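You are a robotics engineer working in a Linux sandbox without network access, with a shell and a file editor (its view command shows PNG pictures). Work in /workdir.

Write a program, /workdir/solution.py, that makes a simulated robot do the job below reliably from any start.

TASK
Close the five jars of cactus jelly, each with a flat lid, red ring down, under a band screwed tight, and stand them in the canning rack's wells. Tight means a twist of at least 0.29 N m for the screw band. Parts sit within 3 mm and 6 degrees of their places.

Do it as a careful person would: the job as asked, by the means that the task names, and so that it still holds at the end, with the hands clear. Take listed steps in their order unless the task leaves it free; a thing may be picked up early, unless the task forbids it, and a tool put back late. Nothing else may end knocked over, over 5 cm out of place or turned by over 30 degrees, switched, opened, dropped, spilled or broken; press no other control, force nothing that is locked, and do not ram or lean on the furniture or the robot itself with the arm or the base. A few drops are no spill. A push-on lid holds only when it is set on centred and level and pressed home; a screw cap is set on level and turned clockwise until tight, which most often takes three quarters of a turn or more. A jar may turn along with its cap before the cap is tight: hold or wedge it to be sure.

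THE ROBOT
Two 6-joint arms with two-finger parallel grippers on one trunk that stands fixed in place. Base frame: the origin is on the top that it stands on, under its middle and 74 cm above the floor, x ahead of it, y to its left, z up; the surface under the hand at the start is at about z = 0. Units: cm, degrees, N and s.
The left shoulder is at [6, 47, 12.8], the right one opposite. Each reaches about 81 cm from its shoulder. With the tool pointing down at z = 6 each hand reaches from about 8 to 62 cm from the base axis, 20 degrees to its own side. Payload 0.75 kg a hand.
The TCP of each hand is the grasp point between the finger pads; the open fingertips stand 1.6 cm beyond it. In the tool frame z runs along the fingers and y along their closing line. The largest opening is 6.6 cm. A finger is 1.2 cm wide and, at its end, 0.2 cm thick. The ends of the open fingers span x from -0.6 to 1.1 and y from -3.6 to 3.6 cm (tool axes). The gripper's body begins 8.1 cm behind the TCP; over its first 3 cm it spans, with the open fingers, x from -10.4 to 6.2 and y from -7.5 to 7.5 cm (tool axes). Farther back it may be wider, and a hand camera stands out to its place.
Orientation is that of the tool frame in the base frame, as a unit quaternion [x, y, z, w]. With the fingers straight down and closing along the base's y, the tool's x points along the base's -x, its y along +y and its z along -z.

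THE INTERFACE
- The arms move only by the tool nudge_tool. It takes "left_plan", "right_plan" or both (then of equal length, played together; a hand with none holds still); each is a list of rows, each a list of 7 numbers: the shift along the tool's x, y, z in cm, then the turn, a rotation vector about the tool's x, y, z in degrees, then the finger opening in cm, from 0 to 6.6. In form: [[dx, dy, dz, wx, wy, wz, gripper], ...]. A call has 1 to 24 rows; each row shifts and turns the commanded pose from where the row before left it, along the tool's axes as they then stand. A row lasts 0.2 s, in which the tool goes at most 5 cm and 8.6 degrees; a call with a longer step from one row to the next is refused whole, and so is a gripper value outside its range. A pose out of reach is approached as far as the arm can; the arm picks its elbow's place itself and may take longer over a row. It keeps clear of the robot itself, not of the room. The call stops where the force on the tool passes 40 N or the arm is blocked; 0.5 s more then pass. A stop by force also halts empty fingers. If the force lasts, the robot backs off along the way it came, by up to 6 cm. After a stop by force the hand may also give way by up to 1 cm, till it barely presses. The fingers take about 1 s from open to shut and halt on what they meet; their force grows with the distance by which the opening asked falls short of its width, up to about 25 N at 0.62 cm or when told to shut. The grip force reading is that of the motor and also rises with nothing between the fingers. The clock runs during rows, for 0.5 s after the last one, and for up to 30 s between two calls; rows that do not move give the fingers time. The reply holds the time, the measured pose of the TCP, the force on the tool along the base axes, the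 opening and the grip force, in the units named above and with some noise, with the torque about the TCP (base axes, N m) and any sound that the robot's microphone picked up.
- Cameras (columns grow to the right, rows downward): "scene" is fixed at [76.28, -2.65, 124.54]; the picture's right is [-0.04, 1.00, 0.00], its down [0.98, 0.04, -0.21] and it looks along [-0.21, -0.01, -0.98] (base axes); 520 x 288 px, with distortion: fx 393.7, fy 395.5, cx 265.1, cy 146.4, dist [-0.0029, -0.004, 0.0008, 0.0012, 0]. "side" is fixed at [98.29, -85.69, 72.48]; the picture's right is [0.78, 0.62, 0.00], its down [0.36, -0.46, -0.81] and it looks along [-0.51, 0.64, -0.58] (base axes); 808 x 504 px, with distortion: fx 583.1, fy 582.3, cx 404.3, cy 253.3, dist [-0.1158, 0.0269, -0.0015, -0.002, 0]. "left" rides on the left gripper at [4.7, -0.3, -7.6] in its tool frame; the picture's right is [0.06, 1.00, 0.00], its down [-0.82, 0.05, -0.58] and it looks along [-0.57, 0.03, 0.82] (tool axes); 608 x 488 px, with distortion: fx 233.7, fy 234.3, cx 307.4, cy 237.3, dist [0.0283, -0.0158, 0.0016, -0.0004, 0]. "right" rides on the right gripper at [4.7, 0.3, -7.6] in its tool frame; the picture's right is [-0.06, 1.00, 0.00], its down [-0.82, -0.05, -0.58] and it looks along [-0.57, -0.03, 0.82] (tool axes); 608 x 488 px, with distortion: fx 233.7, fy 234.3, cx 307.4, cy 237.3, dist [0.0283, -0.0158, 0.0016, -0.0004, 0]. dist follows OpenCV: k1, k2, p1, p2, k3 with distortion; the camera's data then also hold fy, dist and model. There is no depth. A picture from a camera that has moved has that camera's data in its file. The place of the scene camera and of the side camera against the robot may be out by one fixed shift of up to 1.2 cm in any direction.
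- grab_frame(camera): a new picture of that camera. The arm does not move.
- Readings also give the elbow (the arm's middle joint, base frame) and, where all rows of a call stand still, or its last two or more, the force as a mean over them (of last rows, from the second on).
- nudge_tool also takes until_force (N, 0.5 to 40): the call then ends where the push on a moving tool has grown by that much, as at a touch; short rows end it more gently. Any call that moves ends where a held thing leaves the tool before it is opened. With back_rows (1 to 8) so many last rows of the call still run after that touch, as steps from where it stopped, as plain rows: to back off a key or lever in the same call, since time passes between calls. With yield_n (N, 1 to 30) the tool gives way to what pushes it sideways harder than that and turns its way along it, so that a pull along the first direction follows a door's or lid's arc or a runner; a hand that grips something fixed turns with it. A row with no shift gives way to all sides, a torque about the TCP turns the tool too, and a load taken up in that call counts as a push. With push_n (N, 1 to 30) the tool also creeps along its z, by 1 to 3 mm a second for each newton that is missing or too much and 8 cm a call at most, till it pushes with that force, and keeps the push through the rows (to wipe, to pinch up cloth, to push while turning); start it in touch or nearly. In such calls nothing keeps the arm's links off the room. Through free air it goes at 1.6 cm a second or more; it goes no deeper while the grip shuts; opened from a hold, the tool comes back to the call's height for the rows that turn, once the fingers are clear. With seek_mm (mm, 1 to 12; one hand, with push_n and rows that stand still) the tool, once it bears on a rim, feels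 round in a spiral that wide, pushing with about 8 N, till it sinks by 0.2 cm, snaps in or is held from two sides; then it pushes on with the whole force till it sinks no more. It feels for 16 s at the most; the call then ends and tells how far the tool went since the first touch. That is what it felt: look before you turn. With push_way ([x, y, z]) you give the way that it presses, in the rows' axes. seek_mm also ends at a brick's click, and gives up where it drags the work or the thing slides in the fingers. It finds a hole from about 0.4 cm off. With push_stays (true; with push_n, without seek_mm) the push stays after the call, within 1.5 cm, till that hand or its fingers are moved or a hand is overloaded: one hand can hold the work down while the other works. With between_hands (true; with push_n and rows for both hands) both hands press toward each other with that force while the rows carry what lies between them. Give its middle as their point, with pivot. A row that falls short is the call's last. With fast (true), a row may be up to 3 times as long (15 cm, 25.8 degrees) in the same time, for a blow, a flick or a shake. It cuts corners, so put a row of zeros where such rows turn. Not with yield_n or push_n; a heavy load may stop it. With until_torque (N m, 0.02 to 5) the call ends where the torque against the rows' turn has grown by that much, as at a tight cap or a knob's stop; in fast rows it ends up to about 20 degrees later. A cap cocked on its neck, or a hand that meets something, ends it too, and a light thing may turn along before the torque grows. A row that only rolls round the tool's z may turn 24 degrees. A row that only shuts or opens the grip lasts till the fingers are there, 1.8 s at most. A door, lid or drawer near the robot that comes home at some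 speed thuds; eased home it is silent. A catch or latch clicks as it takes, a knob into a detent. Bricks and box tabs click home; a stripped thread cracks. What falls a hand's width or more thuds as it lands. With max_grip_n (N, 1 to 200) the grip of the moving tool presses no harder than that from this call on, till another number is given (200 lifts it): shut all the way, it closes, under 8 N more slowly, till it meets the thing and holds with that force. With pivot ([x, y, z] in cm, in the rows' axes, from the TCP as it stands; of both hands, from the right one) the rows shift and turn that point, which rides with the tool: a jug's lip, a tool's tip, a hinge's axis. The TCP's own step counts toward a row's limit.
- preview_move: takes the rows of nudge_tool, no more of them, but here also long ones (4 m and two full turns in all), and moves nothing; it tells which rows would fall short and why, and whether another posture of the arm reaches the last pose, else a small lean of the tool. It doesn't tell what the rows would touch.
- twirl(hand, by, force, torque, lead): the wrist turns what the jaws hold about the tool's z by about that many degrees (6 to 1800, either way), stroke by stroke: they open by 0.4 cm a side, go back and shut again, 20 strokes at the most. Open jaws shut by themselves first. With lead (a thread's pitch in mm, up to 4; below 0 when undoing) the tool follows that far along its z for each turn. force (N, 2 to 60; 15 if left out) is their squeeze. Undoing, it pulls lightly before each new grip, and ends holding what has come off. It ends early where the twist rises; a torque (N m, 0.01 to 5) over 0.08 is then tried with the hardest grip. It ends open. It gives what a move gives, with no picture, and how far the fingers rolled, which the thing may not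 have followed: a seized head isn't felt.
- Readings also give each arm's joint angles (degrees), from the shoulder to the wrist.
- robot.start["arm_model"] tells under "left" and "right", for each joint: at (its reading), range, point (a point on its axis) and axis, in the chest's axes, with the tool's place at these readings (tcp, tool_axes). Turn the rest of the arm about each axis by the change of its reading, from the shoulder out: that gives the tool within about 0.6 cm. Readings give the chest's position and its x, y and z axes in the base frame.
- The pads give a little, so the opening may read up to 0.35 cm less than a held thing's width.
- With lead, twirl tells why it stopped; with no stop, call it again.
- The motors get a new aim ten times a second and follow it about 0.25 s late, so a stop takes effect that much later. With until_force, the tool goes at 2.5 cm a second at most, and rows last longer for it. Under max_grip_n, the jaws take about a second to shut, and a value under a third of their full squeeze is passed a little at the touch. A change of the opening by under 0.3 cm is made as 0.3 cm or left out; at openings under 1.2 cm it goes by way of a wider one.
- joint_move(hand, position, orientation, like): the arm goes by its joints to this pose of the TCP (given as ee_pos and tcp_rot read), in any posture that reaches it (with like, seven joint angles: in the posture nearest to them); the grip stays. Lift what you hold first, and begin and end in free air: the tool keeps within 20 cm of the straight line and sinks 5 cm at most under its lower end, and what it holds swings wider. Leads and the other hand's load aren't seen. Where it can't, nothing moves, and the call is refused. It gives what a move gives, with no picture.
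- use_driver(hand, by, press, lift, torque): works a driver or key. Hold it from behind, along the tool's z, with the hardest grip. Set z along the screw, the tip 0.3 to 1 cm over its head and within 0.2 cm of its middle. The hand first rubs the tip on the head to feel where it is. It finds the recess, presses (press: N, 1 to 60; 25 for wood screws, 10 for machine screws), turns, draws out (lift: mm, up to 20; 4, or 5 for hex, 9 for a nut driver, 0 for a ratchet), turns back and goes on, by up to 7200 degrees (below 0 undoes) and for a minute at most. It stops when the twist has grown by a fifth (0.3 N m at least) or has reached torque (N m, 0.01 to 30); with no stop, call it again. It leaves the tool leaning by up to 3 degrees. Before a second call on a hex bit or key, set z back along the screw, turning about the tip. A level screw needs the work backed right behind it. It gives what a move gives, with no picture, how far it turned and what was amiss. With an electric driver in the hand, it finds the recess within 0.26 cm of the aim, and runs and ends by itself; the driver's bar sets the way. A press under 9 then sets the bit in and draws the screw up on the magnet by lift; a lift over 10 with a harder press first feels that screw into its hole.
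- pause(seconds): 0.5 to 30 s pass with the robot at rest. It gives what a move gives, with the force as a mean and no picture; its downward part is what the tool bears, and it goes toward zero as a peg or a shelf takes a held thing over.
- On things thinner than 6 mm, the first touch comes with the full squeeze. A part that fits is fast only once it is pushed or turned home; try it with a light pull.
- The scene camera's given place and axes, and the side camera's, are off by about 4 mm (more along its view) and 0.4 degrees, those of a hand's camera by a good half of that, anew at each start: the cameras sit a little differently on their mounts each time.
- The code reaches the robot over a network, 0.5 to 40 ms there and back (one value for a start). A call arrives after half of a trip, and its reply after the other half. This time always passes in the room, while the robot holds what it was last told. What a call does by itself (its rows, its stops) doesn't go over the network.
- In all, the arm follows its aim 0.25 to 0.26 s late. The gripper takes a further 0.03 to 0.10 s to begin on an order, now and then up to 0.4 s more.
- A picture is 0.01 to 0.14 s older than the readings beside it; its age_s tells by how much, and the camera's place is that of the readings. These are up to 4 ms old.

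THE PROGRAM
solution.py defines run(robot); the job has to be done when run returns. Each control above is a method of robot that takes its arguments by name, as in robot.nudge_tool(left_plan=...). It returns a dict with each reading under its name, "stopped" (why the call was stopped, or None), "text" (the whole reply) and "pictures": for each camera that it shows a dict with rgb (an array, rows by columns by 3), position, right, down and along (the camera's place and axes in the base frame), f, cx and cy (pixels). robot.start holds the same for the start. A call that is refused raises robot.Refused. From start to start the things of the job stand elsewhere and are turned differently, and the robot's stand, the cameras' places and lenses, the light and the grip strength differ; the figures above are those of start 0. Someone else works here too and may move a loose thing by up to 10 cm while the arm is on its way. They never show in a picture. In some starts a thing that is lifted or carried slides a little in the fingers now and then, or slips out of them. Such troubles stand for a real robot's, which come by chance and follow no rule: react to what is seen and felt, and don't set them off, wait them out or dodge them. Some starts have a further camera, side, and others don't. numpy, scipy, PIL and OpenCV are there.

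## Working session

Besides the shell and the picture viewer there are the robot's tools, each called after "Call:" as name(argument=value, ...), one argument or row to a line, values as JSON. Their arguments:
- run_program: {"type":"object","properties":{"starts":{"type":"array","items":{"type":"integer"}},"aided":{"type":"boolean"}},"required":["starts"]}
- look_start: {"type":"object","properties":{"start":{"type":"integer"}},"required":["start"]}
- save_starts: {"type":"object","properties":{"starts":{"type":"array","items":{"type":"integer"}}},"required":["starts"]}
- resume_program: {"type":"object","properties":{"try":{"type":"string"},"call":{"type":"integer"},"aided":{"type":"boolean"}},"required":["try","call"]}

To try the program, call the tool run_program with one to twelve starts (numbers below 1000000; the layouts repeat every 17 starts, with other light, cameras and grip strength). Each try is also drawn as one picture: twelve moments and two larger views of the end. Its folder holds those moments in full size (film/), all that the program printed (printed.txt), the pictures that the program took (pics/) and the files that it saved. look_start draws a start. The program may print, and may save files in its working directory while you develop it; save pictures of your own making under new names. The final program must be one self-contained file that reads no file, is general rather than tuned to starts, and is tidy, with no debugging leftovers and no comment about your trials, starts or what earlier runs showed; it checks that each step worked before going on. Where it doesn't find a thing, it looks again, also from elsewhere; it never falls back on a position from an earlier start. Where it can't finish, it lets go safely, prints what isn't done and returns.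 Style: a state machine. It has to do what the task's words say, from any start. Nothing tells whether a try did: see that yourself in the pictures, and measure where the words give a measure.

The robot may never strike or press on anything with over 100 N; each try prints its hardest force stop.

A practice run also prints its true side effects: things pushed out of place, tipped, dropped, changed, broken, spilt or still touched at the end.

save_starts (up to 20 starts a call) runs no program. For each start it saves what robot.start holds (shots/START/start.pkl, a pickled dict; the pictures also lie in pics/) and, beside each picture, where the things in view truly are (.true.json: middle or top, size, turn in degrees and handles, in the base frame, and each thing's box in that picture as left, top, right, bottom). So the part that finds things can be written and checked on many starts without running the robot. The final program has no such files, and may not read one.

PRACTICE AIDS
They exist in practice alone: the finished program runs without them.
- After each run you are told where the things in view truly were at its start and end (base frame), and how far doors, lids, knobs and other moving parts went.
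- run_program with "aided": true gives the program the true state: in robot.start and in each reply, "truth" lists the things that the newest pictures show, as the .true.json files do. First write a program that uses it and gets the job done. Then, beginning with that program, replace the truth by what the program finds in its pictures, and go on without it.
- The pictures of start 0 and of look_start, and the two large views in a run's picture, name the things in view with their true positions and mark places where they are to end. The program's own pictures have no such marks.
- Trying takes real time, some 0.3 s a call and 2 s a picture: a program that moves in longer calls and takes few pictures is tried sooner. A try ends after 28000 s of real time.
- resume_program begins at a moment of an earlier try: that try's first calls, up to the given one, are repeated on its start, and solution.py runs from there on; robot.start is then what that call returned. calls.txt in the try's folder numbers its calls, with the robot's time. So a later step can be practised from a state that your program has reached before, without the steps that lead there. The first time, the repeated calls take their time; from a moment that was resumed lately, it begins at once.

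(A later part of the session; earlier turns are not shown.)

```bash
cd /workdir && sed -n 520,931p src/f_job.py
```

```text
            raise Trouble("the fingers have missed the jar's neck")
        self.room.forget(jar)
        arm.hold(Part("jar", jar.centre), JAR_WEIGHT)
        arm.shift(3 * UP, step=1.0)
        self.check_hold(arm)
        return partial(self.bring_jar, arm)

    def bring_jar(self, arm):
        closed = arm.held.kind == "closed jar"
        self.set_down(arm, self.station)
        self.work = self.room.learn(Work(self.station + JAR_HEIGHT * UP, closed))
        self.setbacks *= closed
        return self.inspect_station

    # ------------------------------------------------------------ closing it

    def inspect_station(self):
        """Sees how far the jar in work has got, and whether the last part sits right."""
        arm, jar = self.make_way_for(self.left), self.work
        if not arm.held:
            arm.open()
        top, shot = self.top_of_work(arm)
        off = apart(top.centre, jar.centre)
        if off > 3:
            jar.centre = at_height(top.centre, jar.centre[2] + self.room.floor(top.centre) - self.room.floor(jar.centre))
            return self.inspect_station
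        rise = top.centre[2] - jar.centre[2]
        if KINDS.index(top.kind) > KINDS.index(jar.top):
            self.setbacks = 0
        jar.top, held = top.kind, arm.held and arm.held.kind
        if top.kind == "jar":
            jar.centre = top.centre
            return {None: self.take_lid, "lid": self.set_lid}.get(held, self.put_aside)
        if top.kind == "lid":
            if rise < 0.3 and off < 0.8:
                jar.centre, off = at_height(top.centre, jar.centre[2]), 0.0
            if off < 0.3 and top.lean < 4:
                return {None: self.take_band, "band": self.set_band}.get(held, self.put_aside)
            return self.put_aside if held else partial(self.take_lid, top)
        if held:
            return self.put_aside
        bare = colour_shares(shot, top.centre, top.normal, [0.6, 1.4, 2.1])[0] > 0.3
        if not jar.strokes and (bare or top.lean > 6 or off > 0.8):
            return partial(self.take_band, top)
        jar.centre = at_height(top.centre, jar.centre[2])
        return self.inspect_closed_jar if jar.tight and rise < 0.75 else partial(self.tighten, top)

    def choose(self, kind, part, grips):
        """The given part, or else the loose one nearest to the station, and a grip on it."""
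        self.make_way_for(self.left).open()
        if part is None and not self.loose(kind):
            self.search(self.left)
        parts = [part] if part else sorted(self.loose(kind), key=lambda part: apart(part.centre, self.station))
        return self.best_grip(self.left, parts, grips, self.under(part))

    def under(self, part):
        """The jar that a part lies on, if any."""
        return [self.work] if part and self.work and apart(part.centre, self.work.centre) < 4 else []

    def recheck(self, part, reach=2.5):
        """Looks at a lid or band from where the hand is. One that lies on the jar is not a loose part."""
        shot = self.left.look()
        if self.under(part):
            found = locate_tilted(shot, locate(shot, part.kind, part.centre, part.normal, 1.2, 0.8, 8.0))
            return found if seen_well(found) else part
        return self.examine(shot, part, reach)

    def take_lid(self, lid=None):
        def grips(lid):
            """A lid that lies askew on the jar is best taken along the way that it has strayed."""
            normal, height = lid.normal if lid.lean > 4 else UP, max(lid.centre[2] - self.room.floor(lid.centre), 0.36)
            if self.under(lid):
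                strayed = wrap(2 * (bearing(self.work.centre - lid.centre) - arm.facing(lid.centre))) / 2
                yield from itertools.islice(lid_grips(arm.facing(lid.centre) + strayed, normal, 0.8), 4)
            yield from lid_grips(arm.facing(lid.centre) + self.change, normal, 0.36 if self.under(lid) else height)

        arm = self.left
        lid, grip = self.choose("lid", lid, grips)
        arm.travel(HEEL, lid.centre + 3.2 * UP, grip.r)
        lid = self.recheck(lid)
        grip = self.best_grip(arm, [lid], grips, self.under(lid))[1]
        at, beyond_it = lid.centre + grip.offset, 1.7 * unit(cross(grip.r[:, 1], lid.normal))
        arm.put(HEEL, at + beyond_it + 1.6 * UP, grip.r, step=1.0, exact=0.1)
        arm.put(HEEL, at + beyond_it, step=0.5, exact=0.1)
        arm.put(HEEL, at, step=0.4)
        log("at", arm.pose[0] + arm.pose[1] @ HEEL - at, arm.read("contact_force"))  # DEV
        if arm.fingers(5.6, force=LID_SQUEEZE) < 6.0:
            log("w", arm.width)  # DEV
            raise Trouble("the fingers have missed the lid")
        self.room.forget(lid)
        arm.hold(lid)
        arm.shift(3 * UP, step=1.0)
        self.check_hold(arm)
        return self.set_lid if self.work else self.next_step

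    def over_jar(self, kind):
        """Brings the held part over the jar, and measures both; the jar shows a top of this kind."""
        arm, top = self.left, self.work.centre
        r = self.carrying_attitude(arm, top)
        ahead = 1.5 if kind == "lid" else 5.0 - 0.115 * angle_between(r[:, 2], -UP)
        arm.travel(arm.held.centre, top + 4.2 * UP + ahead * cross(r[:, 1], UP), r, exact=0.2)
        expected = top + (kind == "lid") * LID_RISE * UP
        found = locate(self.check_hold(arm), kind, expected, UP, 1.0, 0.4, 2.0)
        log("under it", found.centre - top, "q %.2f %.2f" % (found.quality, found.shown))  # DEV
        if found.quality < 0.42 or found.shown < 0.12 or abs(found.centre[2] - expected[2]) > 0.35:
            raise Trouble("the jar is not where it was")
        self.work.centre = at_height(found.centre, top[2])

    def lower_on_jar(self, height, above, beside=0.0):
        """Levels the held part a little above the jar, and lowers it till its top is this much higher than the rim."""
        arm, top = self.left, self.work.centre + beside + height * UP
        arm.put(arm.held.centre, top + (above + 0.5) * UP, levelled(arm.aim[1], arm.held), step=0.8)
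        arm.put(arm.held.centre, top + above * UP, step=0.25, exact=0.05)
        log("above", arm.carried.centre - top - above * UP)  # DEV
        arm.put(arm.held.centre, top, step=0.3, learn=False)
        log("lowered", arm.carried.centre - top, arm.read("contact_force"))  # DEV

    def set_lid(self):
        arm = self.left
        self.over_jar("jar")
        self.lower_on_jar(LID_RISE + 0.1, 1.4)
        self.leave(arm)
        return self.inspect_station

    def take_band(self, band=None, then=None):
        def grips(band):
            return band_grips(arm.facing(band.centre) + self.change, band.normal)

        arm = self.left
        band, grip = self.choose("band", band, grips)
        arm.travel(PAD, band.centre + 4.5 * UP + 0.5 * grip.ahead, grip.r)
        band = self.recheck(band)
        arm.opening = 2.6
        grip = self.best_grip(arm, [band], grips, self.under(band))[1]
        arm.travel(PAD, band.centre + grip.offset + 2 * band.normal, grip.r, (band, *self.under(band)), exact=0.12)
        arm.put(PAD, band.centre + grip.offset, step=0.6, exact=0.08)
        if not 0.4 < arm.fingers(0.0) < 1.3:
            log("w", arm.width)  # DEV
            raise Trouble("the fingers have missed the band's wall")
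        self.room.forget(band)
        arm.hold(band)
        arm.shift(3 * UP, step=1.0)
        self.check_hold(arm)
        return then or (self.inspect_station if self.under(band) else self.set_band)

    def set_band(self):
        """A band fits the lid closely. Where its wall comes to rest on the lid, it is lifted and tried a little to one side."""
        arm = self.left
        for beside in (0 * UP, 0 * UP, *0.13 * spokes(UP, 3)):
            self.over_jar("lid")
            self.lower_on_jar(BAND_RISE, 0.8, beside)
            self.check_hold(arm)
            log("set", beside, arm.carried.centre - self.work.centre, "%.1f" % arm.carried.lean, arm.read("contact_force"))  # DEV
            if arm.carried.foot[2] + 3.45 * np.sin(arm.carried.lean * RADIAN) < self.work.centre[2] + LID_RISE - 0.22:
                self.leave(arm)
                return self.inspect_station
            arm.shift(1.6 * UP, step=0.5, learn=False)
        raise Trouble("the band catches on the lid")

    def tighten(self, band):
        """One stroke of the wrist. Where the fingertips have slid on a band that is down, they take a firmer hold."""
        jar = self.work
        if jar.strokes >= MOST_STROKES:
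            jar.tight, self.slack_bands = True, self.slack_bands + 1
            return self.inspect_closed_jar
        down = jar.strokes > 1 and band.centre[2] - jar.centre[2] < 0.65
        stroke = (WedgedStroke if down and jar.strokes % 4 else Stroke)(self.left, band, not jar.strokes, self.free_twists)
        stroke.press()
        jar.strokes += 1
        jar.tight = stroke.turn()
        return self.inspect_station

    # ------------------------------------------------------------ standing it in the rack

    def take_closed_jar(self, well, arm, pitch):
        self.tried.append((well, arm, pitch))
        self.make_way_for(arm).open()
        self.check_rack(arm, well)
        jar = Part("closed jar", self.work.centre + (CLOSED_HEIGHT - JAR_HEIGHT) * UP)
        grip = self.best_grip(arm, [jar], lambda jar: root_grips(arm.facing(jar.centre), pitch), (self.work, self.room.rack))[1]
        clear = max(grip.r[2] @ (ROOT - PAD), 0.0)
        for back, up, reach in ((6.0, 5.0, 2.0), (0.07 * (pitch - 30), 2.5, 0.8)):
            arm.travel(ROOT, jar.centre - back * grip.ahead + (clear + up) * UP, grip.r, [self.work], exact=0.15)
            band = locate(arm.look(), "band", jar.centre, UP, reach, 0.4 * reach, 2.0)
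            log("closed", band.centre - jar.centre, "q %.2f %.2f" % (band.quality, band.shown))  # DEV
            if not seen_well(band):
                raise Trouble("the closed jar is not where it was")
            jar.centre = band.centre
        arm.put(ROOT, jar.centre + (clear + 0.3) * UP, step=0.7, exact=0.06)
        arm.put(ROOT, jar.centre + 0.3 * UP, step=0.35, exact=0.1)
        arm.put(ROOT, jar.centre + grip.offset, step=0.3)
        log("at", arm.pose[0] + arm.pose[1] @ ROOT - jar.centre - grip.offset, arm.read("contact_force"))  # DEV
        if not 5.9 < arm.fingers(5.0) < 6.5:
            log("w", arm.width)  # DEV
            raise Trouble("the fingers have missed the closed jar")
        self.room.forget(self.work)
        self.work = None
        arm.hold(jar, JAR_WEIGHT)
        arm.held.centre -= EY * arm.held.centre[1]
        arm.shift(4.2 * UP, step=0.6)
        return partial(self.stow, arm, well, pitch)

    def check_rack(self, arm, well):
        """Measures the rack from where the hand will come to this well; if it has been moved, finds it again."""
        room, free = self.room, [k for k in range(WELLS) if k not in self.stowed]
        for distance, pitch, yaw in ((19, 35, 0), (22, 40, 15), (16, 45, -15)):
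            shot = arm.view(wells_of(room.rack)[well], distance, pitch, yaw=yaw + self.change)
            for jar in (self.work, *self.stowed.values()):
                shot.hide(jar.outline(), 3)
            wells = wells_in(shot, room.rack, free)
            if well in wells or len(wells) > 2:
                break
        else:
            self.move_rack(find_rack(arm.view(at_height(room.rack.origin, WELL_HEIGHT), 30, 20), room.rack, 11.0))
            raise Trouble("the well is not where it was")
        before = wells_of(room.rack)[well]  # DEV
        self.move_rack(rack_through({k: ring.centre for k, ring in wells.items()},
                                    [ring.quality * (2 if k == well else 1) for k, ring in wells.items()], room.rack))
        log("well", well, wells_of(room.rack)[well], "moved", wells_of(room.rack)[well] - before, well in wells and wells[well].centre - wells_of(room.rack)[well], {k: round(float(w.quality), 2) for k, w in wells.items()})  # DEV

    def move_rack(self, rack):
        self.room.rack = rack
        for well, jar in self.stowed.items():
            jar.centre = self.jar_in(well).centre

    def stow(self, arm, well, pitch):
        """The jar hides its ring from the camera, so the hand feels whether it goes in, and tries beside if not."""
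        ring, foot = wells_of(self.room.rack)[well], arm.held.foot
        held, arm.held = arm.held, None
        grip = self.best_grip(arm, [self.jar_in(well)], lambda jar: root_grips(arm.facing(ring), pitch), [self.room.rack])[1]
        arm.held = held
        arm.travel(foot, ring + 2.0 * UP, levelled(grip.r, held))
        for ahead, aside in ((0.1, 0), (0.6, 0), (-0.35, 0), (0.1, 0.55), (0.1, -0.55), (1.1, 0)):
            beside = ahead * grip.ahead + aside * cross(UP, grip.ahead)
            arm.put(foot, ring + beside + 0.8 * UP, step=0.5, exact=0.07)
            arm.put(foot, ring + beside - 1.5 * UP, step=0.3, learn=False)
            log("probe", beside, "foot", arm.carried.foot - ring, "F", arm.read("contact_force"), arm.width)  # DEV
            if arm.carried.foot[2] < ring[2] - 0.7:
                break
            arm.shift(2.3 * UP, step=0.5, learn=False)
        else:
            raise Trouble("the jar does not go into its ring")
        spot = at_height(arm.carried.foot, RACK_FLOOR)
        arm.put(foot, spot - 0.2 * UP, step=0.3, learn=False)
        log("down", arm.carried.foot - spot, "F", arm.read("contact_force"))  # DEV
        self.work = self.room.learn(Work(spot + JAR_HEIGHT * UP, closed=True))
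        self.leave(arm)
        return self.inspect_closed_jar

    def inspect_closed_jar(self):
        """Sees where the closed jar stands. Once it is in its well, looks over the station for the next."""
        band = self.top_of_work(self.busy)[0]
        if band.lean > 6:
            raise Trouble("the closed jar stands askew")
        self.work.centre = band.centre - (CLOSED_HEIGHT - JAR_HEIGHT) * UP
        stands_in = next((well for well in range(WELLS) if apart(band.centre, self.jar_in(well).centre) < 1.0
                          and abs(band.centre[2] - self.jar_in(well).centre[2]) < 0.5), None)
        well, arm, pitch = self.next_move(Part("closed jar", band.centre), stands_in)
        if well != stands_in:
            return partial(self.take_closed_jar, well, arm, pitch)
        self.stowed[well] = self.room.learn(self.jar_in(well))
        self.work, self.tried, self.setbacks = None, [], 0
        if len(self.stowed) < WELLS:
            self.notice(self.busy.view(self.station, 26, 20), ("lid", "band"))
        return self.next_step

    # ------------------------------------------------------------ troubles, and the end

    def recover(self, trouble):
        print("Trouble:", trouble)
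        self.troubles, self.setbacks = self.troubles + 1, self.setbacks + 1
        if HALT: return None  # DEV
        if self.troubles > MOST_TROUBLES + 3 or self.setbacks > MOST_SETBACKS + 3:
            for arm in self.arms:
                arm.release()
            return self.report
        return self.regroup

    def regroup(self):
        """Gets the hands clear, finds out what they still hold, and picks the job up from there."""
        for arm in self.arms:
            if arm.held and not arm.gripping:
                if arm.held.kind == "closed jar":
                    foot = arm.carried.foot
                    self.work = self.room.learn(Work(at_height(foot, self.room.floor(foot) + JAR_HEIGHT), closed=True))
                arm.held, arm.load = None, 0.0
            arm.withdraw()
        given_up = self.troubles > MOST_TROUBLES or self.setbacks > MOST_SETBACKS
        for arm in self.arms:
            if arm.load:
                return partial(self.bring_jar, arm)
        if self.left.held and (given_up or self.setbacks > 3):
            return self.put_aside
        if given_up:
            return self.finish
        if self.station is None:
            return self.survey
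        return self.inspect_closed_jar if self.work and self.work.tight else self.take_stock

    def take_stock(self):
        if self.work:
            self.work.top = self.top_of_work(self.make_way_for(self.left))[0].kind
        for arm in self.arms:
            self.search(arm)
        return self.next_step

    def finish(self):
        if self.left.held:
            self.put_aside()
        for arm in (self.busy, *self.arms):
            arm.park()
        return self.report

    def report(self):
        undone = WELLS - len(self.stowed)
        print(f"Not done: {undone} of the jars do not stand closed in the rack." if undone else "All jars stand closed in the rack.")
        if self.slack_bands:
            print(f"Not done: {self.slack_bands} of the bands did not reach the twist that counts as tight.")


class Stroke:
    """Turns a band by friction: the open fingertips press on its flange while the wrist rolls."""

    POINT, OPENING, DEPTH = np.array([0.2, 0.0, TIP_Z]), 6.25, 0.0
    FIRST, LAST, LIGHT, FIRM = -162.0, 160.0, 18.0, 28.0

    def __init__(self, arm, band, loose, free_twists):
        self.arm, self.centre, self.yaw = arm, band.centre, arm.facing(band.centre)
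        self.loose, self.free_twists = loose, free_twists
        self.roll, self.force, self.lopsided = self.FIRST, 0.0, 0.0
        self.shift, self.tilt, self.miss = np.zeros((3, 3))

    @property
    def free_twist(self):
        return np.median(self.free_twists or 0.15)

    def command(self, roll, force):
        arm, r = self.arm, to_matrix(self.tilt) @ attitude(self.yaw, 0.0, roll)
        near = arm.q + np.eye(6)[5] * (self.roll - roll) * np.sign(arm.model.axes[5, 2])
        q = arm.model.solve(self.centre + self.shift - r @ self.POINT, r, near, self.POINT)[0]
        return q + arm.lead(q, np.array([0, 1, 1, 0, 0, 0]) * min(force / 4, 1), force)

    def step(self, by, force):
        """Rolls on, then trims the pose by what is felt. Gives the twist against the roll."""
        arm, count = self.arm, max(2, int(abs(by) / 8) + 1)
        commands = [self.command(self.roll + by * k / count, self.force + (force - self.force) * k / count) for k in range(1, count + 1)]
        arm.send(commands + commands[-1:] * 3)
        self.roll, self.force = self.roll + by, force
        (p, r), torque = arm.pose, arm.read("ft_torque")
        self.miss, self.lopsided = p + r @ self.POINT - self.centre, torque @ r[:, 0]
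        self.tilt += 0.3 * r[:, 0] * self.lopsided
        self.shift = np.r_[self.shift[:2] - 0.3 * self.miss[:2], self.miss[2]]
        log("  roll %4d %2d" % (self.roll, force), "e", self.miss, "F", arm.read("contact_force"), "T", torque @ r, "w %.2f" % arm.width, angles(self))  # DEV
        return -float(torque @ r[:, 2])

    def press(self):
        arm, r = self.arm, attitude(self.yaw, 0.0, self.FIRST)
        arm.travel(self.POINT, self.centre + 3 * UP, r, exact=0.15)
        band = locate(arm.look(), "band", self.centre, UP, 1.0, 0.5, 3.0)
        log("band", band.centre - self.centre, band.quality)  # DEV
        if not seen_well(band):
            raise Trouble("the band is not where it was")
        self.centre = band.centre
        arm.fingers(self.OPENING)
        arm.put(self.POINT, self.centre + 0.6 * UP, step=0.8, exact=0.06)
        arm.put(self.POINT, self.centre - self.DEPTH * UP, step=0.2, learn=False)
        self.step(0, 8.0)
        self.step(0, self.LIGHT)

    def lift(self):
        self.step(0, 0.0)
        self.arm.put(self.POINT, self.centre + 3 * UP, attitude(self.yaw, 0.0, self.roll), step=1.0)

    def turn(self):
        """Tells whether the band is tight. Where it gets stiff, the hand goes on in short steps and presses harder."""
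        stiff = []
        while self.roll < self.LAST and size(self.miss[:2]) < 0.65 and len(stiff) < 10:
            twist = self.step(min(10 if stiff else 30, self.LAST - self.roll), self.FIRM if stiff else self.LIGHT)
            if self.loose and self.roll < self.FIRST + 130:
                self.free_twists.append(twist)
            else:
                stiff = [*stiff, twist - self.free_twist] if twist > self.free_twist + 0.12 else []
            if len(stiff) > 3 and np.median(stiff[-4:]) > TIGHT + 0.05:
                break
        self.lift()
        log("twists", np.array(stiff), self.free_twist)  # DEV
        return len(stiff) > 3 and np.median(stiff[-4:]) > TIGHT


class WedgedStroke(Stroke):
    """The fingertips press on the lid, inside the flange, and are spread against the flange's edge."""

    POINT, OPENING, DEPTH = PAD, 4.6, 0.2

    def turn(self):
        twists = []
        for count in range(10):
            self.step(3, self.FIRM)
            if count and abs(self.lopsided) < 0.35:
                self.arm.fingers(6.0)
                while len(twists) < 14 and self.arm.width < 5.3 and size(self.miss[:2]) < 0.65 and np.sum(np.array(twists) > TIGHT + 0.03) < 4:
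                    twists.append(self.step(6, self.FIRM) - self.free_twist)
                self.arm.fingers(self.OPENING)
                break
        self.lift()
        log("twists wedged", np.array(twists), self.free_twist)  # DEV
        return np.sum(np.array(twists) > TIGHT) > 1


def run(robot):
    job = Job(robot)
    job.run(job.survey)
```

```bash
cd /workdir && cat src/a_base.py src/c_arm.py
```

```text
import copy
import itertools
from contextlib import suppress
from functools import cache, partial

import cv2
import numpy as np
from scipy.optimize import least_squares
from scipy.spatial.transform import Rotation

RADIAN = np.pi / 180
UP = np.array([0.0, 0.0, 1.0])
EX, EY = np.array([1.0, 0.0, 0.0]), np.array([0.0, 1.0, 0.0])


# ---------------------------------------------------------------- geometry

def unit(v):
    return v / np.maximum(np.linalg.norm(v, axis=-1, keepdims=True), 1e-9)


def size(v):
    return float(np.linalg.norm(v))


def cross(a, b):
    return a[..., [1, 2, 0]] * b[..., [2, 0, 1]] - a[..., [2, 0, 1]] * b[..., [1, 2, 0]]


def turn(axis, degrees):
    x, y, z = axis
    skew = np.array([[0, -z, y], [z, 0, -x], [-y, x, 0]], float)
    a = np.radians(degrees)
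    return np.eye(3) + np.sin(a) * skew + (1 - np.cos(a)) * skew @ skew


def to_matrix(vector):
    return turn(unit(np.asarray(vector, float)), size(vector))


def to_vector(matrix):
    return Rotation.from_matrix(matrix).as_rotvec(degrees=True)


def angle_between(a, b):
    return float(np.degrees(np.arctan2(size(cross(a, b)), np.dot(a, b))))


def swing(a, b):
    """The shortest rotation that takes direction a to direction b."""
    return turn(unit(cross(a, b)), angle_between(a, b))


def heading(degrees):
    return turn(UP, degrees)[:, 0]


def bearing(v):
    return float(np.degrees(np.arctan2(v[1], v[0])))


def wrap(degrees):
    return (degrees + 180.0) % 360.0 - 180.0


def at_height(p, z):
    return np.array([p[0], p[1], z], float)


def apart(a, b):
    """Distance seen from above."""
    return size(np.asarray(a)[:2] - np.asarray(b)[:2])


def attitude(yaw, pitch=0.0, roll=0.0):
    """Tool axes: fingers down, swung toward the heading yaw by pitch, rolled about themselves."""
    return turn(UP, yaw) @ turn(EY, 180.0 - pitch) @ turn(UP, roll)


def spokes(normal, count):
    a = unit(cross(normal, EY if abs(normal[1]) < 0.9 else EX))
    t = np.linspace(0, 2 * np.pi, count, endpoint=False)[:, None]
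    return np.cos(t) * a + np.sin(t) * cross(normal, a)


def box(xs, ys, zs, step=2.5):
    """Points that fill a box."""
    return np.array(list(itertools.product(*(np.linspace(a, b, int(np.ceil(abs(b - a) / step)) + 1) for a, b in (xs, ys, zs)))))


class Trouble(Exception):
    """A step did not work as it should."""


# ---------------------------------------------------------------- the arms

OPEN = 6.6
JOINTS = [0, 1, 3, 4, 5, 6]
BACKLASH = np.array([0.25, 0.2, 0.56, 0.1, 0.16, 0.33])
SOFTNESS = np.array([0.23, 0.23, 0.25, 0.0, 0.0, 0.0])  # degrees per N m
# How far off the readings may be: joint zeros (degrees), the arm's foot, the tool's place (cm) and its turn.
ERROR_SPREAD = np.array([0.01, 1.0, 1.0, 3.0, 3.0, 3.0, 0.01, 0.01, 0.5, 0.3, 0.3, 0.3, 0.4, 0.4, 0.4])


# The hand's bulk in the tool frame: rail, mount, camera and wrist, and one finger counted from its pad.
PALM = np.vstack([box((-2.5, 2.5), (-7.5, 7.5), (-8.1, -11.1)), box((-10.4, -6.0), (-2.2, 2.2), (-8.0, -12.0)),
                  box((3.2, 6.2), (-1.8, 1.8), (-7.6, -11.0)), box((-2.5, 2.5), (-2.5, 2.5), (-11.1, -22.5))])
FINGER = np.vstack([box((-2.0, 2.35), (0.75, 4.3), (-5.6, -8.0)), *(
    np.linspace(tip, root, 8) for tip, root in (([TIP_BACK, TIP_THICK, TIP_Z], [2.3, 3.3, -5.4]), ([TIP_BACK, 0, TIP_Z], [2.3, 0.7, -5.4]),
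                                               ([TIP_FRONT, 0, TIP_Z], [-2.3, 0.6, -4.4]), ([TIP_FRONT, TIP_THICK, TIP_Z], [-2.3, 2.6, -5.4])))])
# The links' undersides, from their joints: toward the next joint, along the joint's axis, and up.
UPPER_ARM = np.vstack([box((12.0, 30.0), (-2.2, 2.2), (-1.4, -1.4), 1.2), box((28.3, 28.3), (-4.7, 4.7), (-7.6, -1.4), 1.2)]) @ turn(EY, 11.3)
FOREARM = np.vstack([box((0.0, 6.0), (-5.1, 5.1), (-1.7, -1.7), 1.5), box((7.5, 30.0), (-2.4, 2.4), (-2.2, -2.2), 1.6)])
BERTH = 2.0  # the room that the arms like to keep round them


class Link:
    """The robot and its newest readings."""

    def __init__(self, robot):
        self.robot, self.reading = robot, robot.start
        self.count = 0  # DEV
        self.truth = robot.start.get("truth")  # DEV

    def call(self, name, **arguments):
        self.count += 1  # DEV
        try:
            reply = getattr(self.robot, name)(**arguments)
        except self.robot.Refused as refusal:
            raise Trouble(f"the robot refused a call ({refusal})") from refusal
        if "left_ee_pos" in reply:
            self.reading = reply
        self.truth = reply.get("truth") or self.truth  # DEV
        return reply


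class Linkage:
    """An arm's kinematics, and the errors of its readings as far as its camera has shown them."""

    def __init__(self, start, hand):
        model, chest, origin = start["arm_model"][hand], np.array(start["chest axes"]).T, start["chest position"]
        self.zero, self.limits = np.array(model["at"])[JOINTS], np.array(model["range"])[JOINTS]
        self.points = np.array(model["point"])[JOINTS] @ chest.T + origin
        self.axes = unit(np.array(model["axis"])[JOINTS] @ chest.T)
        u, _, v = np.linalg.svd(chest @ np.array(model["tool_axes"]).T)
        self.tool = chest @ model["tcp"] + origin, u @ v
        self.error = np.zeros(len(ERROR_SPREAD))
        self.sightings = []

    def chain(self, q):
        """The tool's pose as it is read at these angles, and each joint's place and axis."""
        rotation, shift, points, axes = np.eye(3), np.zeros(3), [], []
        for point, axis, angle in zip(self.points, self.axes, q - self.zero):
            points.append(rotation @ point + shift)
            axes.append(rotation @ axis)
            joint = turn(axis, angle)
            rotation, shift = rotation @ joint, shift + rotation @ (point - joint @ point)
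        return rotation @ self.tool[0] + shift, rotation @ self.tool[1], np.array(points), np.array(axes)

    def true_chain(self, q):
        p, r, points, axes = self.chain(q + self.error[:6])
        foot, shift, twist = self.error[6:].reshape(3, 3)
        return p + foot + r @ shift, r @ to_matrix(twist), points + foot, axes

    @staticmethod
    def jacobian(point, points, axes):
        return np.vstack([cross(axes, point - points).T * RADIAN, axes.T])

    def angles(self, reading, hand):
        """The joint angles, refined by the finer readings of the tool and the elbow."""
        rough = np.array(reading[hand + "_joint angles"])[JOINTS]
        p, r, points, axes = self.chain(rough)
        elbow = self.jacobian(points[2], points, axes)[:3] * [1, 1, 0, 0, 0, 0]
        seen = Rotation.from_quat(reading[hand + "_tcp_rot"]).as_matrix()
        misfit = np.r_[reading[hand + "_ee_pos"] - p, to_vector(seen @ r.T), reading[hand + "_elbow"] - points[2]]
        weight = 1 / np.repeat([0.01, 0.04, 0.015, 0.04, 0.04], 3)
        rows = np.vstack([self.jacobian(p, points, axes), elbow, np.eye(6)]) * weight[:, None]
        return rough + np.linalg.lstsq(rows, np.r_[misfit, np.zeros(6)] * weight, rcond=None)[0]

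    def solve(self, p, r, q, point=np.zeros(3)):
        """Angles near q for a true pose, and the miss. With a straight wrist it may turn round the tool's point."""
        q, goal = np.array(q, float), p + r @ point
        weight = np.array([50, 50, 50, 5, 5, 0.5])
        for _ in range(40):
            at, axes_now, points, axes = self.true_chain(q)
            at = at + axes_now @ point
            misfit = np.r_[goal - at, to_vector(r @ axes_now.T)]
            calm = np.eye(6)[3] * max(np.cos(q[4] * RADIAN), 0) ** 16 / 6
            rows = np.vstack([self.jacobian(at, points, axes) * weight[:, None], calm, 0.02 * np.eye(6)])
            step = np.linalg.lstsq(rows, np.r_[misfit * weight, -calm @ q, np.zeros(6)], rcond=None)[0]
            q = np.clip(q + step / max(1, np.abs(step).max() / 15), *(self.limits + [3, -3]).T)
            if np.abs(step).max() < 0.005:
                break
        return q, size(misfit * [1, 1, 1, 0.1, 0.1, 0.02])

    def calibrate(self):
        """Finds the errors under which all sightings of each part agree, with level tops at their usual heights."""
        heights = dict(sighting[1:3] for sighting in self.sightings)
        keys, count, places = list(heights), len(self.error), {}
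        for slack in (10.0, 4.0, 2.0, 2.0, 2.0):
            chains = {q: self.true_chain(np.array(q)) for q in {sighting[0] for sighting in self.sightings}}
            basis, rows, misfits = np.eye(count + 3 * len(keys)), [], []
            for q, key, _, eye, centre, normal in self.sightings:
                p, r, points, axes = chains[q]
                at, up, sight, column = p + r @ centre, r @ normal, r @ (centre - eye), count + 3 * keys.index(key)
                row, weight = np.zeros((5, len(basis))), np.eye(5) / 0.05
                row[:3, :count] = np.c_[self.jacobian(at, points, axes)[:3], np.eye(3), r, cross(r.T, at - p).T * RADIAN]
                row[3:, :count] = np.c_[cross(axes, up).T, np.zeros((3, 6)), cross(r.T, up).T][:2] * RADIAN
                row[:3, column:column + 3] = -np.eye(3)
                far = max(size(sight), 15)
                weight[:3, :3] = np.vstack([spokes(unit(sight), 4)[:2] / (0.0025 * far), unit(sight) / (0.0007 * far ** 2)])
                rows.append(weight @ row)
                misfits.append(weight @ np.r_[places.setdefault(key, at) - at, -up[:2]])
            rows = np.vstack([*rows, basis[count + 2::3] / 0.1])
            misfits = np.concatenate([*misfits, [(heights[key] - places[key][2]) / 0.1 for key in keys]])
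            weighted, prior = rows.T / (1 + (misfits / slack) ** 2), basis[:count] / ERROR_SPREAD[:, None]
            step = np.linalg.solve(weighted @ rows + prior.T @ prior, weighted @ misfits - prior.T @ (self.error / ERROR_SPREAD))
            self.error = self.error + step[:count]
            places = {key: places[key] + shift for key, shift in zip(keys, step[count:].reshape(-1, 3))}
        self.fitness = np.median(np.abs(misfits[:5 * len(self.sightings)].reshape(-1, 5)), 0)  # DEV
        return places


class Arm:
    """Moves one hand by true poses, making up for the joints' friction, and takes its pictures."""

    def __init__(self, link, hand, room):
        self.link, self.hand, self.room, self.model = link, hand, room, Linkage(link.robot.start, hand)
        self.shoulder, self.opening, self.load, self.held = self.model.points[1], OPEN, 0.0, None
        self.known, self.camera_errors, self.astray = (None, None), [], False
        self.restart()

    def read(self, name):
        return np.array(self.link.reading[f"{self.hand}_{name}"])

    @property
    def q(self):
        if self.known[0] is not self.link.reading:
            self.known = self.link.reading, self.model.angles(self.link.reading, self.hand)
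        return self.known[1]

    @property
    def pose(self):
        return self.model.true_chain(self.q)[:2]

    @property
    def width(self):
        return float(self.read("gripper_width"))

    @property
    def carried(self):
        return self.held.moved(*self.pose)

    @property
    def gripping(self):
        return self.width > max(self.opening + 0.08, 0.3)

    def touches(self, part):
        """Whether both fingers bear on a part that is given in the tool frame."""
        face = np.vstack([np.linspace([x, 0, TIP_Z], [1.9 * x - 0.5, 0.16, 0], 4) for x in (TIP_FRONT, 0.4, TIP_BACK)])
        return all(-1.3 < part.distance((face + EY * self.width / 2) * [1, side, 1]).min() < 0.35 for side in (1, -1))

    def hold(self, part, load=0.0):
        p, r = self.pose
        self.held, self.load = part.moved(-r.T @ p, r.T), load

    def restart(self):
        """After a stop the robot's command is where the tool stands."""
        self.command, self.bias, self.aim, self.anchor = self.model.chain(self.q)[:2], np.zeros(6), self.pose, PAD

    def facing(self, p):
        return bearing(np.asarray(p) - self.shoulder)

    def play(self, rows, **options):
        for first in range(0, len(rows), 24):
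            plan = [[float(v) for v in row] for row in rows[first:first + 24]]
            reply = self.link.call("nudge_tool", **{self.hand + "_plan": plan}, **options)
            self.astray = self.astray or any("out of reach" in name for name in reply)
            if any("out of reach" in name for name in reply): print("  !", self.link.count, [v for k, v in reply.items() if "reach" in k])  # DEV
            if reply["stopped"]: print("  ! stop", self.link.count, [l for l in reply["text"].split("\n") if l.startswith(self.hand + "_") and l[len(self.hand) + 1] in "ecg" or ":" not in l[:22]], len(plan))  # DEV
            if reply["stopped"]:
                self.restart()
                raise Trouble(reply["stopped"].split(";")[0])

    def send(self, commands):
        """Commands one set of joint angles after the other."""
        rows = []
        for command in commands:
            (p0, r0), (p, r) = self.command, self.model.chain(command)[:2]
            spin = to_vector(r0.T @ r)
            n = int(max(1, np.ceil(size(p - p0) / 4.9), np.ceil(size(spin) / 8.5)))
            rows += [[*((r0 @ to_matrix(spin * i / n)).T @ (p - p0) / n), *(spin / n), self.opening] for i in range(n)]
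            self.command = p, r
        self.play(rows)

    def lead(self, q, way, push=0.0):
        """How far the joints' command has to be ahead for them to move this way and push down with this force."""
        p, r, points, axes = self.model.chain(q)
        levers = [self.model.jacobian(at, points, axes)[2] / RADIAN / 100 for at in (p, points[2], points[4], p - 10 * r[:, 2])]
        torque = levers[0] * (self.load - push)
        burden = np.eye(6)[1] * (sum(levers[1:]) + 0.12 * torque)
        sag = 1.25 * burden + 0.9 * np.eye(6)[1] + SOFTNESS * torque * [1, 0.35, 1, 1, 1, 1]
        return self.bias + sag + way * (BACKLASH + 0.5 * np.abs(burden))

    def track(self, path, learn=True):
        """Follows joint angles; each joint is led by its backlash, in the way that it is moving."""
        path = np.vstack([self.q, path])
        ways = np.clip(np.diff(path, axis=0) * (len(path) - 1) / 0.06, -1, 1)
        commands = [q + self.lead(q, way) for q, way in zip(path, np.vstack([ways[0], ways]))]
        self.send(commands[int(len(ways) == 1):])
        if learn:
            miss = path[-1] - self.q
            self.bias = np.clip(self.bias + (abs(ways[-1]) > 0.9) * np.where(abs(miss) > 0.25, 0.8, 0.5) * miss, -2.5, 2.5)

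    def line(self, q, point, at, r, step, spin_step=6.0):
        """The postures that take a point of the tool from where it is in a posture straight to a place."""
        p0, r0 = self.model.true_chain(q)[:2]
        spin, first, path = to_vector(r0.T @ r), p0 + r0 @ point, []
        n = int(max(1, np.ceil(size(at - first) / step), np.ceil(size(spin) / spin_step)))
        for share in np.arange(1, n + 1) / n:
            axes = r0 @ to_matrix(spin * share)
            q, miss = self.model.solve(first + share * (at - first) - axes @ point, axes, q, point)
            if miss > (0.4 if share == 1 else 2.0):
                raise Trouble(f"the {self.hand} hand does not reach {at.round()}")
            path.append(q)
        return path

    def put(self, point, at, r=None, step=2.0, spin_step=6.0, exact=None, learn=True):
        """Takes a point of the tool straight to a place, and to within exact cm if that is given."""
        r = self.aim[1] if r is None else r
        self.track(self.line(self.q, point, at, r, step, spin_step), learn)
        self.aim, self.anchor = (at - r @ point, r), point
        if exact:
            self.settle(point, exact)

    def room_along(self, q, point, poses, spare):
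        """The least room on straight lines through these places and attitudes, with elbow and wrist kept bent."""
        path = [q]
        try:
            for at, r in poses:
                path += self.line(path[-1], point, at, r, 2.5, 8.0)
        except Trouble:
            return -np.inf
        return min(min(self.room_at(q, spare), 0.1 * (q[2] - 25), 0.1 * (q[4] - 15)) for q in path)

    def shift(self, by, **options):
        self.put(self.anchor, self.aim[0] + self.aim[1] @ self.anchor + by, **options)

    def settle(self, point, exact):
        """Trims the pose with as few joints as will do, since each joint that moves lands a little off."""
        weight, before = 1 / np.repeat([0.03, 0.4], 3), np.inf
        for _ in range(5):
            p, r, points, axes = self.model.true_chain(self.q)
            goal_p, goal_r = self.model.true_chain(self.model.solve(*self.aim, self.q, point)[0])[:2]
            misfit = np.r_[goal_p + goal_r @ point - p - r @ point, to_vector(goal_r @ r.T)]
            if size(misfit[:3]) < exact and size(misfit[3:]) < 1 or size(misfit[:3]) > max(0.3, 0.85 * before):
                return
            before, choices = size(misfit[:3]), []
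            for base, shoulder, elbow, roll in itertools.product((0, 1), repeat=4):
                rows = self.model.jacobian(p + r @ point, points, axes) * weight[:, None] * [base, shoulder, elbow, 1, 1, roll]
                step = np.linalg.solve(rows.T @ rows + 0.3 * np.eye(6), rows.T @ (misfit * weight))
                cost = size(rows @ step - misfit * weight) ** 2 + size(0.08 * rows) ** 2 + 0.3 * step @ step
                choices.append((cost, step))
            self.track([self.q + min(choices, key=lambda choice: choice[0])[1]])

    def posture(self, point, at, r, near=None):
        """Joint angles, with elbow and wrist both bent, that put a point of the tool at a place; None if there are none."""
        if near is None:
            base = self.model.zero[0] + self.model.axes[0, 2] * (self.facing(at) - self.facing(self.model.tool[0]))
            near = [base, 10, 80, 0, max(90 - angle_between(r[:, 2], -UP), 45), 0]
        q, miss = self.model.solve(at - r @ point, r, near, point)
        return q if miss < 0.25 and q[2] > 27 and q[4] > 13 else None

    def bulk(self, q):
        """Points that fill the arm's links, the hand and what it holds."""
        p, r, points, axes = self.model.true_chain(q)
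        finger = FINGER + [0, self.opening / 2, 0]
        tool = np.vstack([PALM, finger, finger * [1, -1, 1], *([self.held.outline()] if self.held else [])])
        links = [points[first] + shape @ np.array([way, axes[1], cross(way, axes[1])]) for first, shape, way in
                 ((1, UPPER_ARM, unit(points[2] - points[1])), (2, FOREARM, unit(points[4] - points[2])))]
        return np.vstack([p + tool @ r.T, *links])

    def room_at(self, q, spare=()):
        if q is None:
            return -np.inf
        points, mount = self.bulk(q), Part("arm's foot", self.shoulder + 4 * UP)
        return min(self.room.distance(points, spare), mount.distance(points[:len(PALM)]).min())

    def raised(self, q, level):
        """The posture lifted, and drawn in as far as it must be, till the hand is above a level."""
        (p, r), rise = self.model.true_chain(q)[:2], level - self.bulk(q)[:-len(UPPER_ARM) - len(FOREARM), 2].min()
        for pull in (0.0, 0.3, 0.6, 1.0) if rise > 0 else ():
            lifted = self.posture(np.zeros(3), p + rise * (UP - pull * heading(self.facing(p))), r, q)
            if lifted is not None:
                return lifted
        return q

    def stages(self, q0, q1, step):
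        """Into how many steps of this length the move between two postures falls."""
        (p0, r0), (p1, r1) = self.model.true_chain(q0)[:2], self.model.true_chain(q1)[:2]
        spin = max(size(to_vector(r0.T @ r1)), np.abs(q1 - q0).max())
        return int(np.ceil(max(size(p1 - p0) / step, spin / (1.8 * step))))

    def route(self, start, goal, spare):
        """The lowest way between two postures that has room, as the postures at its corners."""
        routes = []
        for level in (0.0, 4.0, 6.2, 9.0, 13.2, 17.0, 22.0, 29.0):
            corners = [start, self.raised(start, level), self.raised(goal, level), goal]
            path = np.vstack([np.linspace(a, b, self.stages(a, b, 2.5) + 1) for a, b in zip(corners, corners[1:])])
            gaps = np.array([self.room_at(q, spare) for q in path])
            steps = 0.4 * np.arange(len(path)) - 0.6
            wanted = np.minimum(BERTH, np.minimum(gaps[0] + steps, gaps[-1] + steps[::-1]))
            routes.append((np.min(gaps - wanted), corners))
            if routes[-1][0] >= 0:
                break
        spare_room, corners = max(routes, key=lambda route: route[0])
        if spare_room < 0: print("  ! tight route", self.hand, round(spare_room, 2))  # DEV
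        if spare_room < -BERTH:
            raise Trouble(f"there is no free way for the {self.hand} arm")
        return corners

    def travel(self, point, at, r, spare=(), exact=None):
        """Takes a point of the tool to a place, round what is in the way, starting and stopping gently."""
        goal = self.posture(point, at, r)
        if goal is None:
            raise Trouble(f"the {self.hand} hand does not reach {at.round()}")
        if self.astray:
            self.astray = False
            self.link.call("joint_move", hand=self.hand, position=self.read("ee_pos").tolist(),
                           orientation=self.read("tcp_rot").tolist(), like=self.read("joint angles").tolist())
            self.restart()
        corners = self.route(self.q, goal, spare)
        for a, b in zip(corners, corners[1:]):
            count = self.stages(a, b, 2.0 if self.load else 3.5)
            stops = np.linspace(a, b, int(np.ceil(count / 19)) + 1)
            for first, last in zip(stops, stops[1:]):
                speeds = np.r_[0.3, 0.7, np.ones(int(np.ceil(count / (len(stops) - 1))) - 1), 0.6, 0.25]
                self.track(first + np.outer(np.cumsum(speeds) / speeds.sum(), last - first))
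        self.aim, self.anchor = (at - r @ point, r), point
        if exact:
            self.settle(point, exact)

    def try_view(self, place, distance, pitch, roll=0.0, yaw=0.0, study_fingers=False):
        """A picture of a place from this distance; the hand leans and turns otherwise where it must."""
        aside = np.copysign(0.5 * distance + 1.5, -self.held.centre[1] - 1) if self.held else 0.0
        point = np.array([4.7 - 0.14 * distance, aside, 0.99 * distance - 7.6])
        for off, more in itertools.product((0, 20, -20), (0, 7, 14, -7, 21, 28, -14, 35, 42, -21)):
            r = attitude(self.facing(place) + yaw + off, pitch + more, roll)
            if self.room_at(self.posture(point, place, r)) > 0.5 * BERTH:
                self.travel(point, place, r)
                shot = self.look(study_fingers)
                if self.held:
                    shot.hide(self.carried.outline(), 4)
                return shot

    def view(self, place, *pose, **options):
        shot = self.try_view(place, *pose, **options)
        if not shot:
            raise Trouble(f"the {self.hand} camera gets no view of {place.round()}")
        return shot

    def park(self):
        """Draws the hand back above the arm's own side of the top."""
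        at = at_height(self.shoulder, 24.0) + 30.0 * EX
        if size(self.pose[0] - at) > 5:
            self.travel(PAD, at, attitude(0.0, 15.0))

    def fingers(self, *openings, force=200.0):
        self.opening = openings[-1]
        self.play([[0, 0, 0, 0, 0, 0, opening] for opening in openings], max_grip_n=force)
        return self.width

    def open(self):
        """The gripper leaves out small changes, so from a light grip it opens by way of a narrower aim."""
        for detour, force in (([], 200.0), ([OPEN - 0.5], 4.0), ([OPEN - 0.5], 200.0)):
            if self.opening < OPEN or self.width < OPEN - 0.06 or self.read("finger_force") > 2.5:
                self.fingers(*detour, OPEN, force=force)

    def let_go(self, opening=OPEN):
        self.held, self.load = None, 0.0
        if opening < OPEN:
            self.fingers(opening)
        else:
            self.open()

    def withdraw(self):
        """Lifts the hand off whatever it was at."""
        self.aim = self.pose
        if not self.held:
            self.let_go(OPEN if self.opening > 3 else 2.6)
        if self.aim[0][2] < 15 or self.room_at(self.q) < 1:
            self.shift(4.5 * UP, step=0.7, learn=False)

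    def release(self):
        """The last resort: what is held is lowered till it touches, and let go."""
        with suppress(Trouble):
            if self.held:
                down = 2.0 * self.pose[1][2]
                self.play([[*-down, 0, 0, 0, self.opening]] * int(self.pose[0][2] / 2), until_force=15.0)
        with suppress(Trouble):
            self.let_go(OPEN if self.opening > 3 else 2.6)
            self.play([[0, 0, -2.0, 0, 0, 0, self.opening]] * 3)

    def look(self, study_fingers=False):
        """A picture of the hand camera, placed in the true frame."""
        shot = Shot(self.link.call("grab_frame", camera=self.hand)["pictures"][self.hand])
        p, r = self.model.chain(self.q)[:2]
        shot.move(-r.T @ p, r.T)
        shot.q = self.q
        if study_fingers:
            self.camera_errors.append(camera_error(shot, self.width, np.zeros(3)))
        best = sorted(self.camera_errors, key=lambda error: -error[1])[:5]
        shot.origin = shot.origin + (np.median([error[0] for error in best], 0) if best else 0)
        shot.hide_fingers(np.zeros(3), np.eye(3), self.width)
        shot.tool = np.zeros(3), np.eye(3)
        self.place(shot)
        keep(self, shot)  # DEV
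        return shot

    def place(self, shot):
        """Puts a shot where the newest calibration has it."""
        (p0, r0), (p, r) = shot.tool, self.model.true_chain(shot.q)[:2]
        shot.move(p - r @ r0.T @ p0, r @ r0.T)
        shot.tool = p, r

    def note(self, shot, key, height, seen):
        p, r = shot.tool
        self.model.sightings.append((tuple(shot.q), key, height, (shot.origin - p) @ r, (seen.centre - p) @ r, seen.normal @ r))
```

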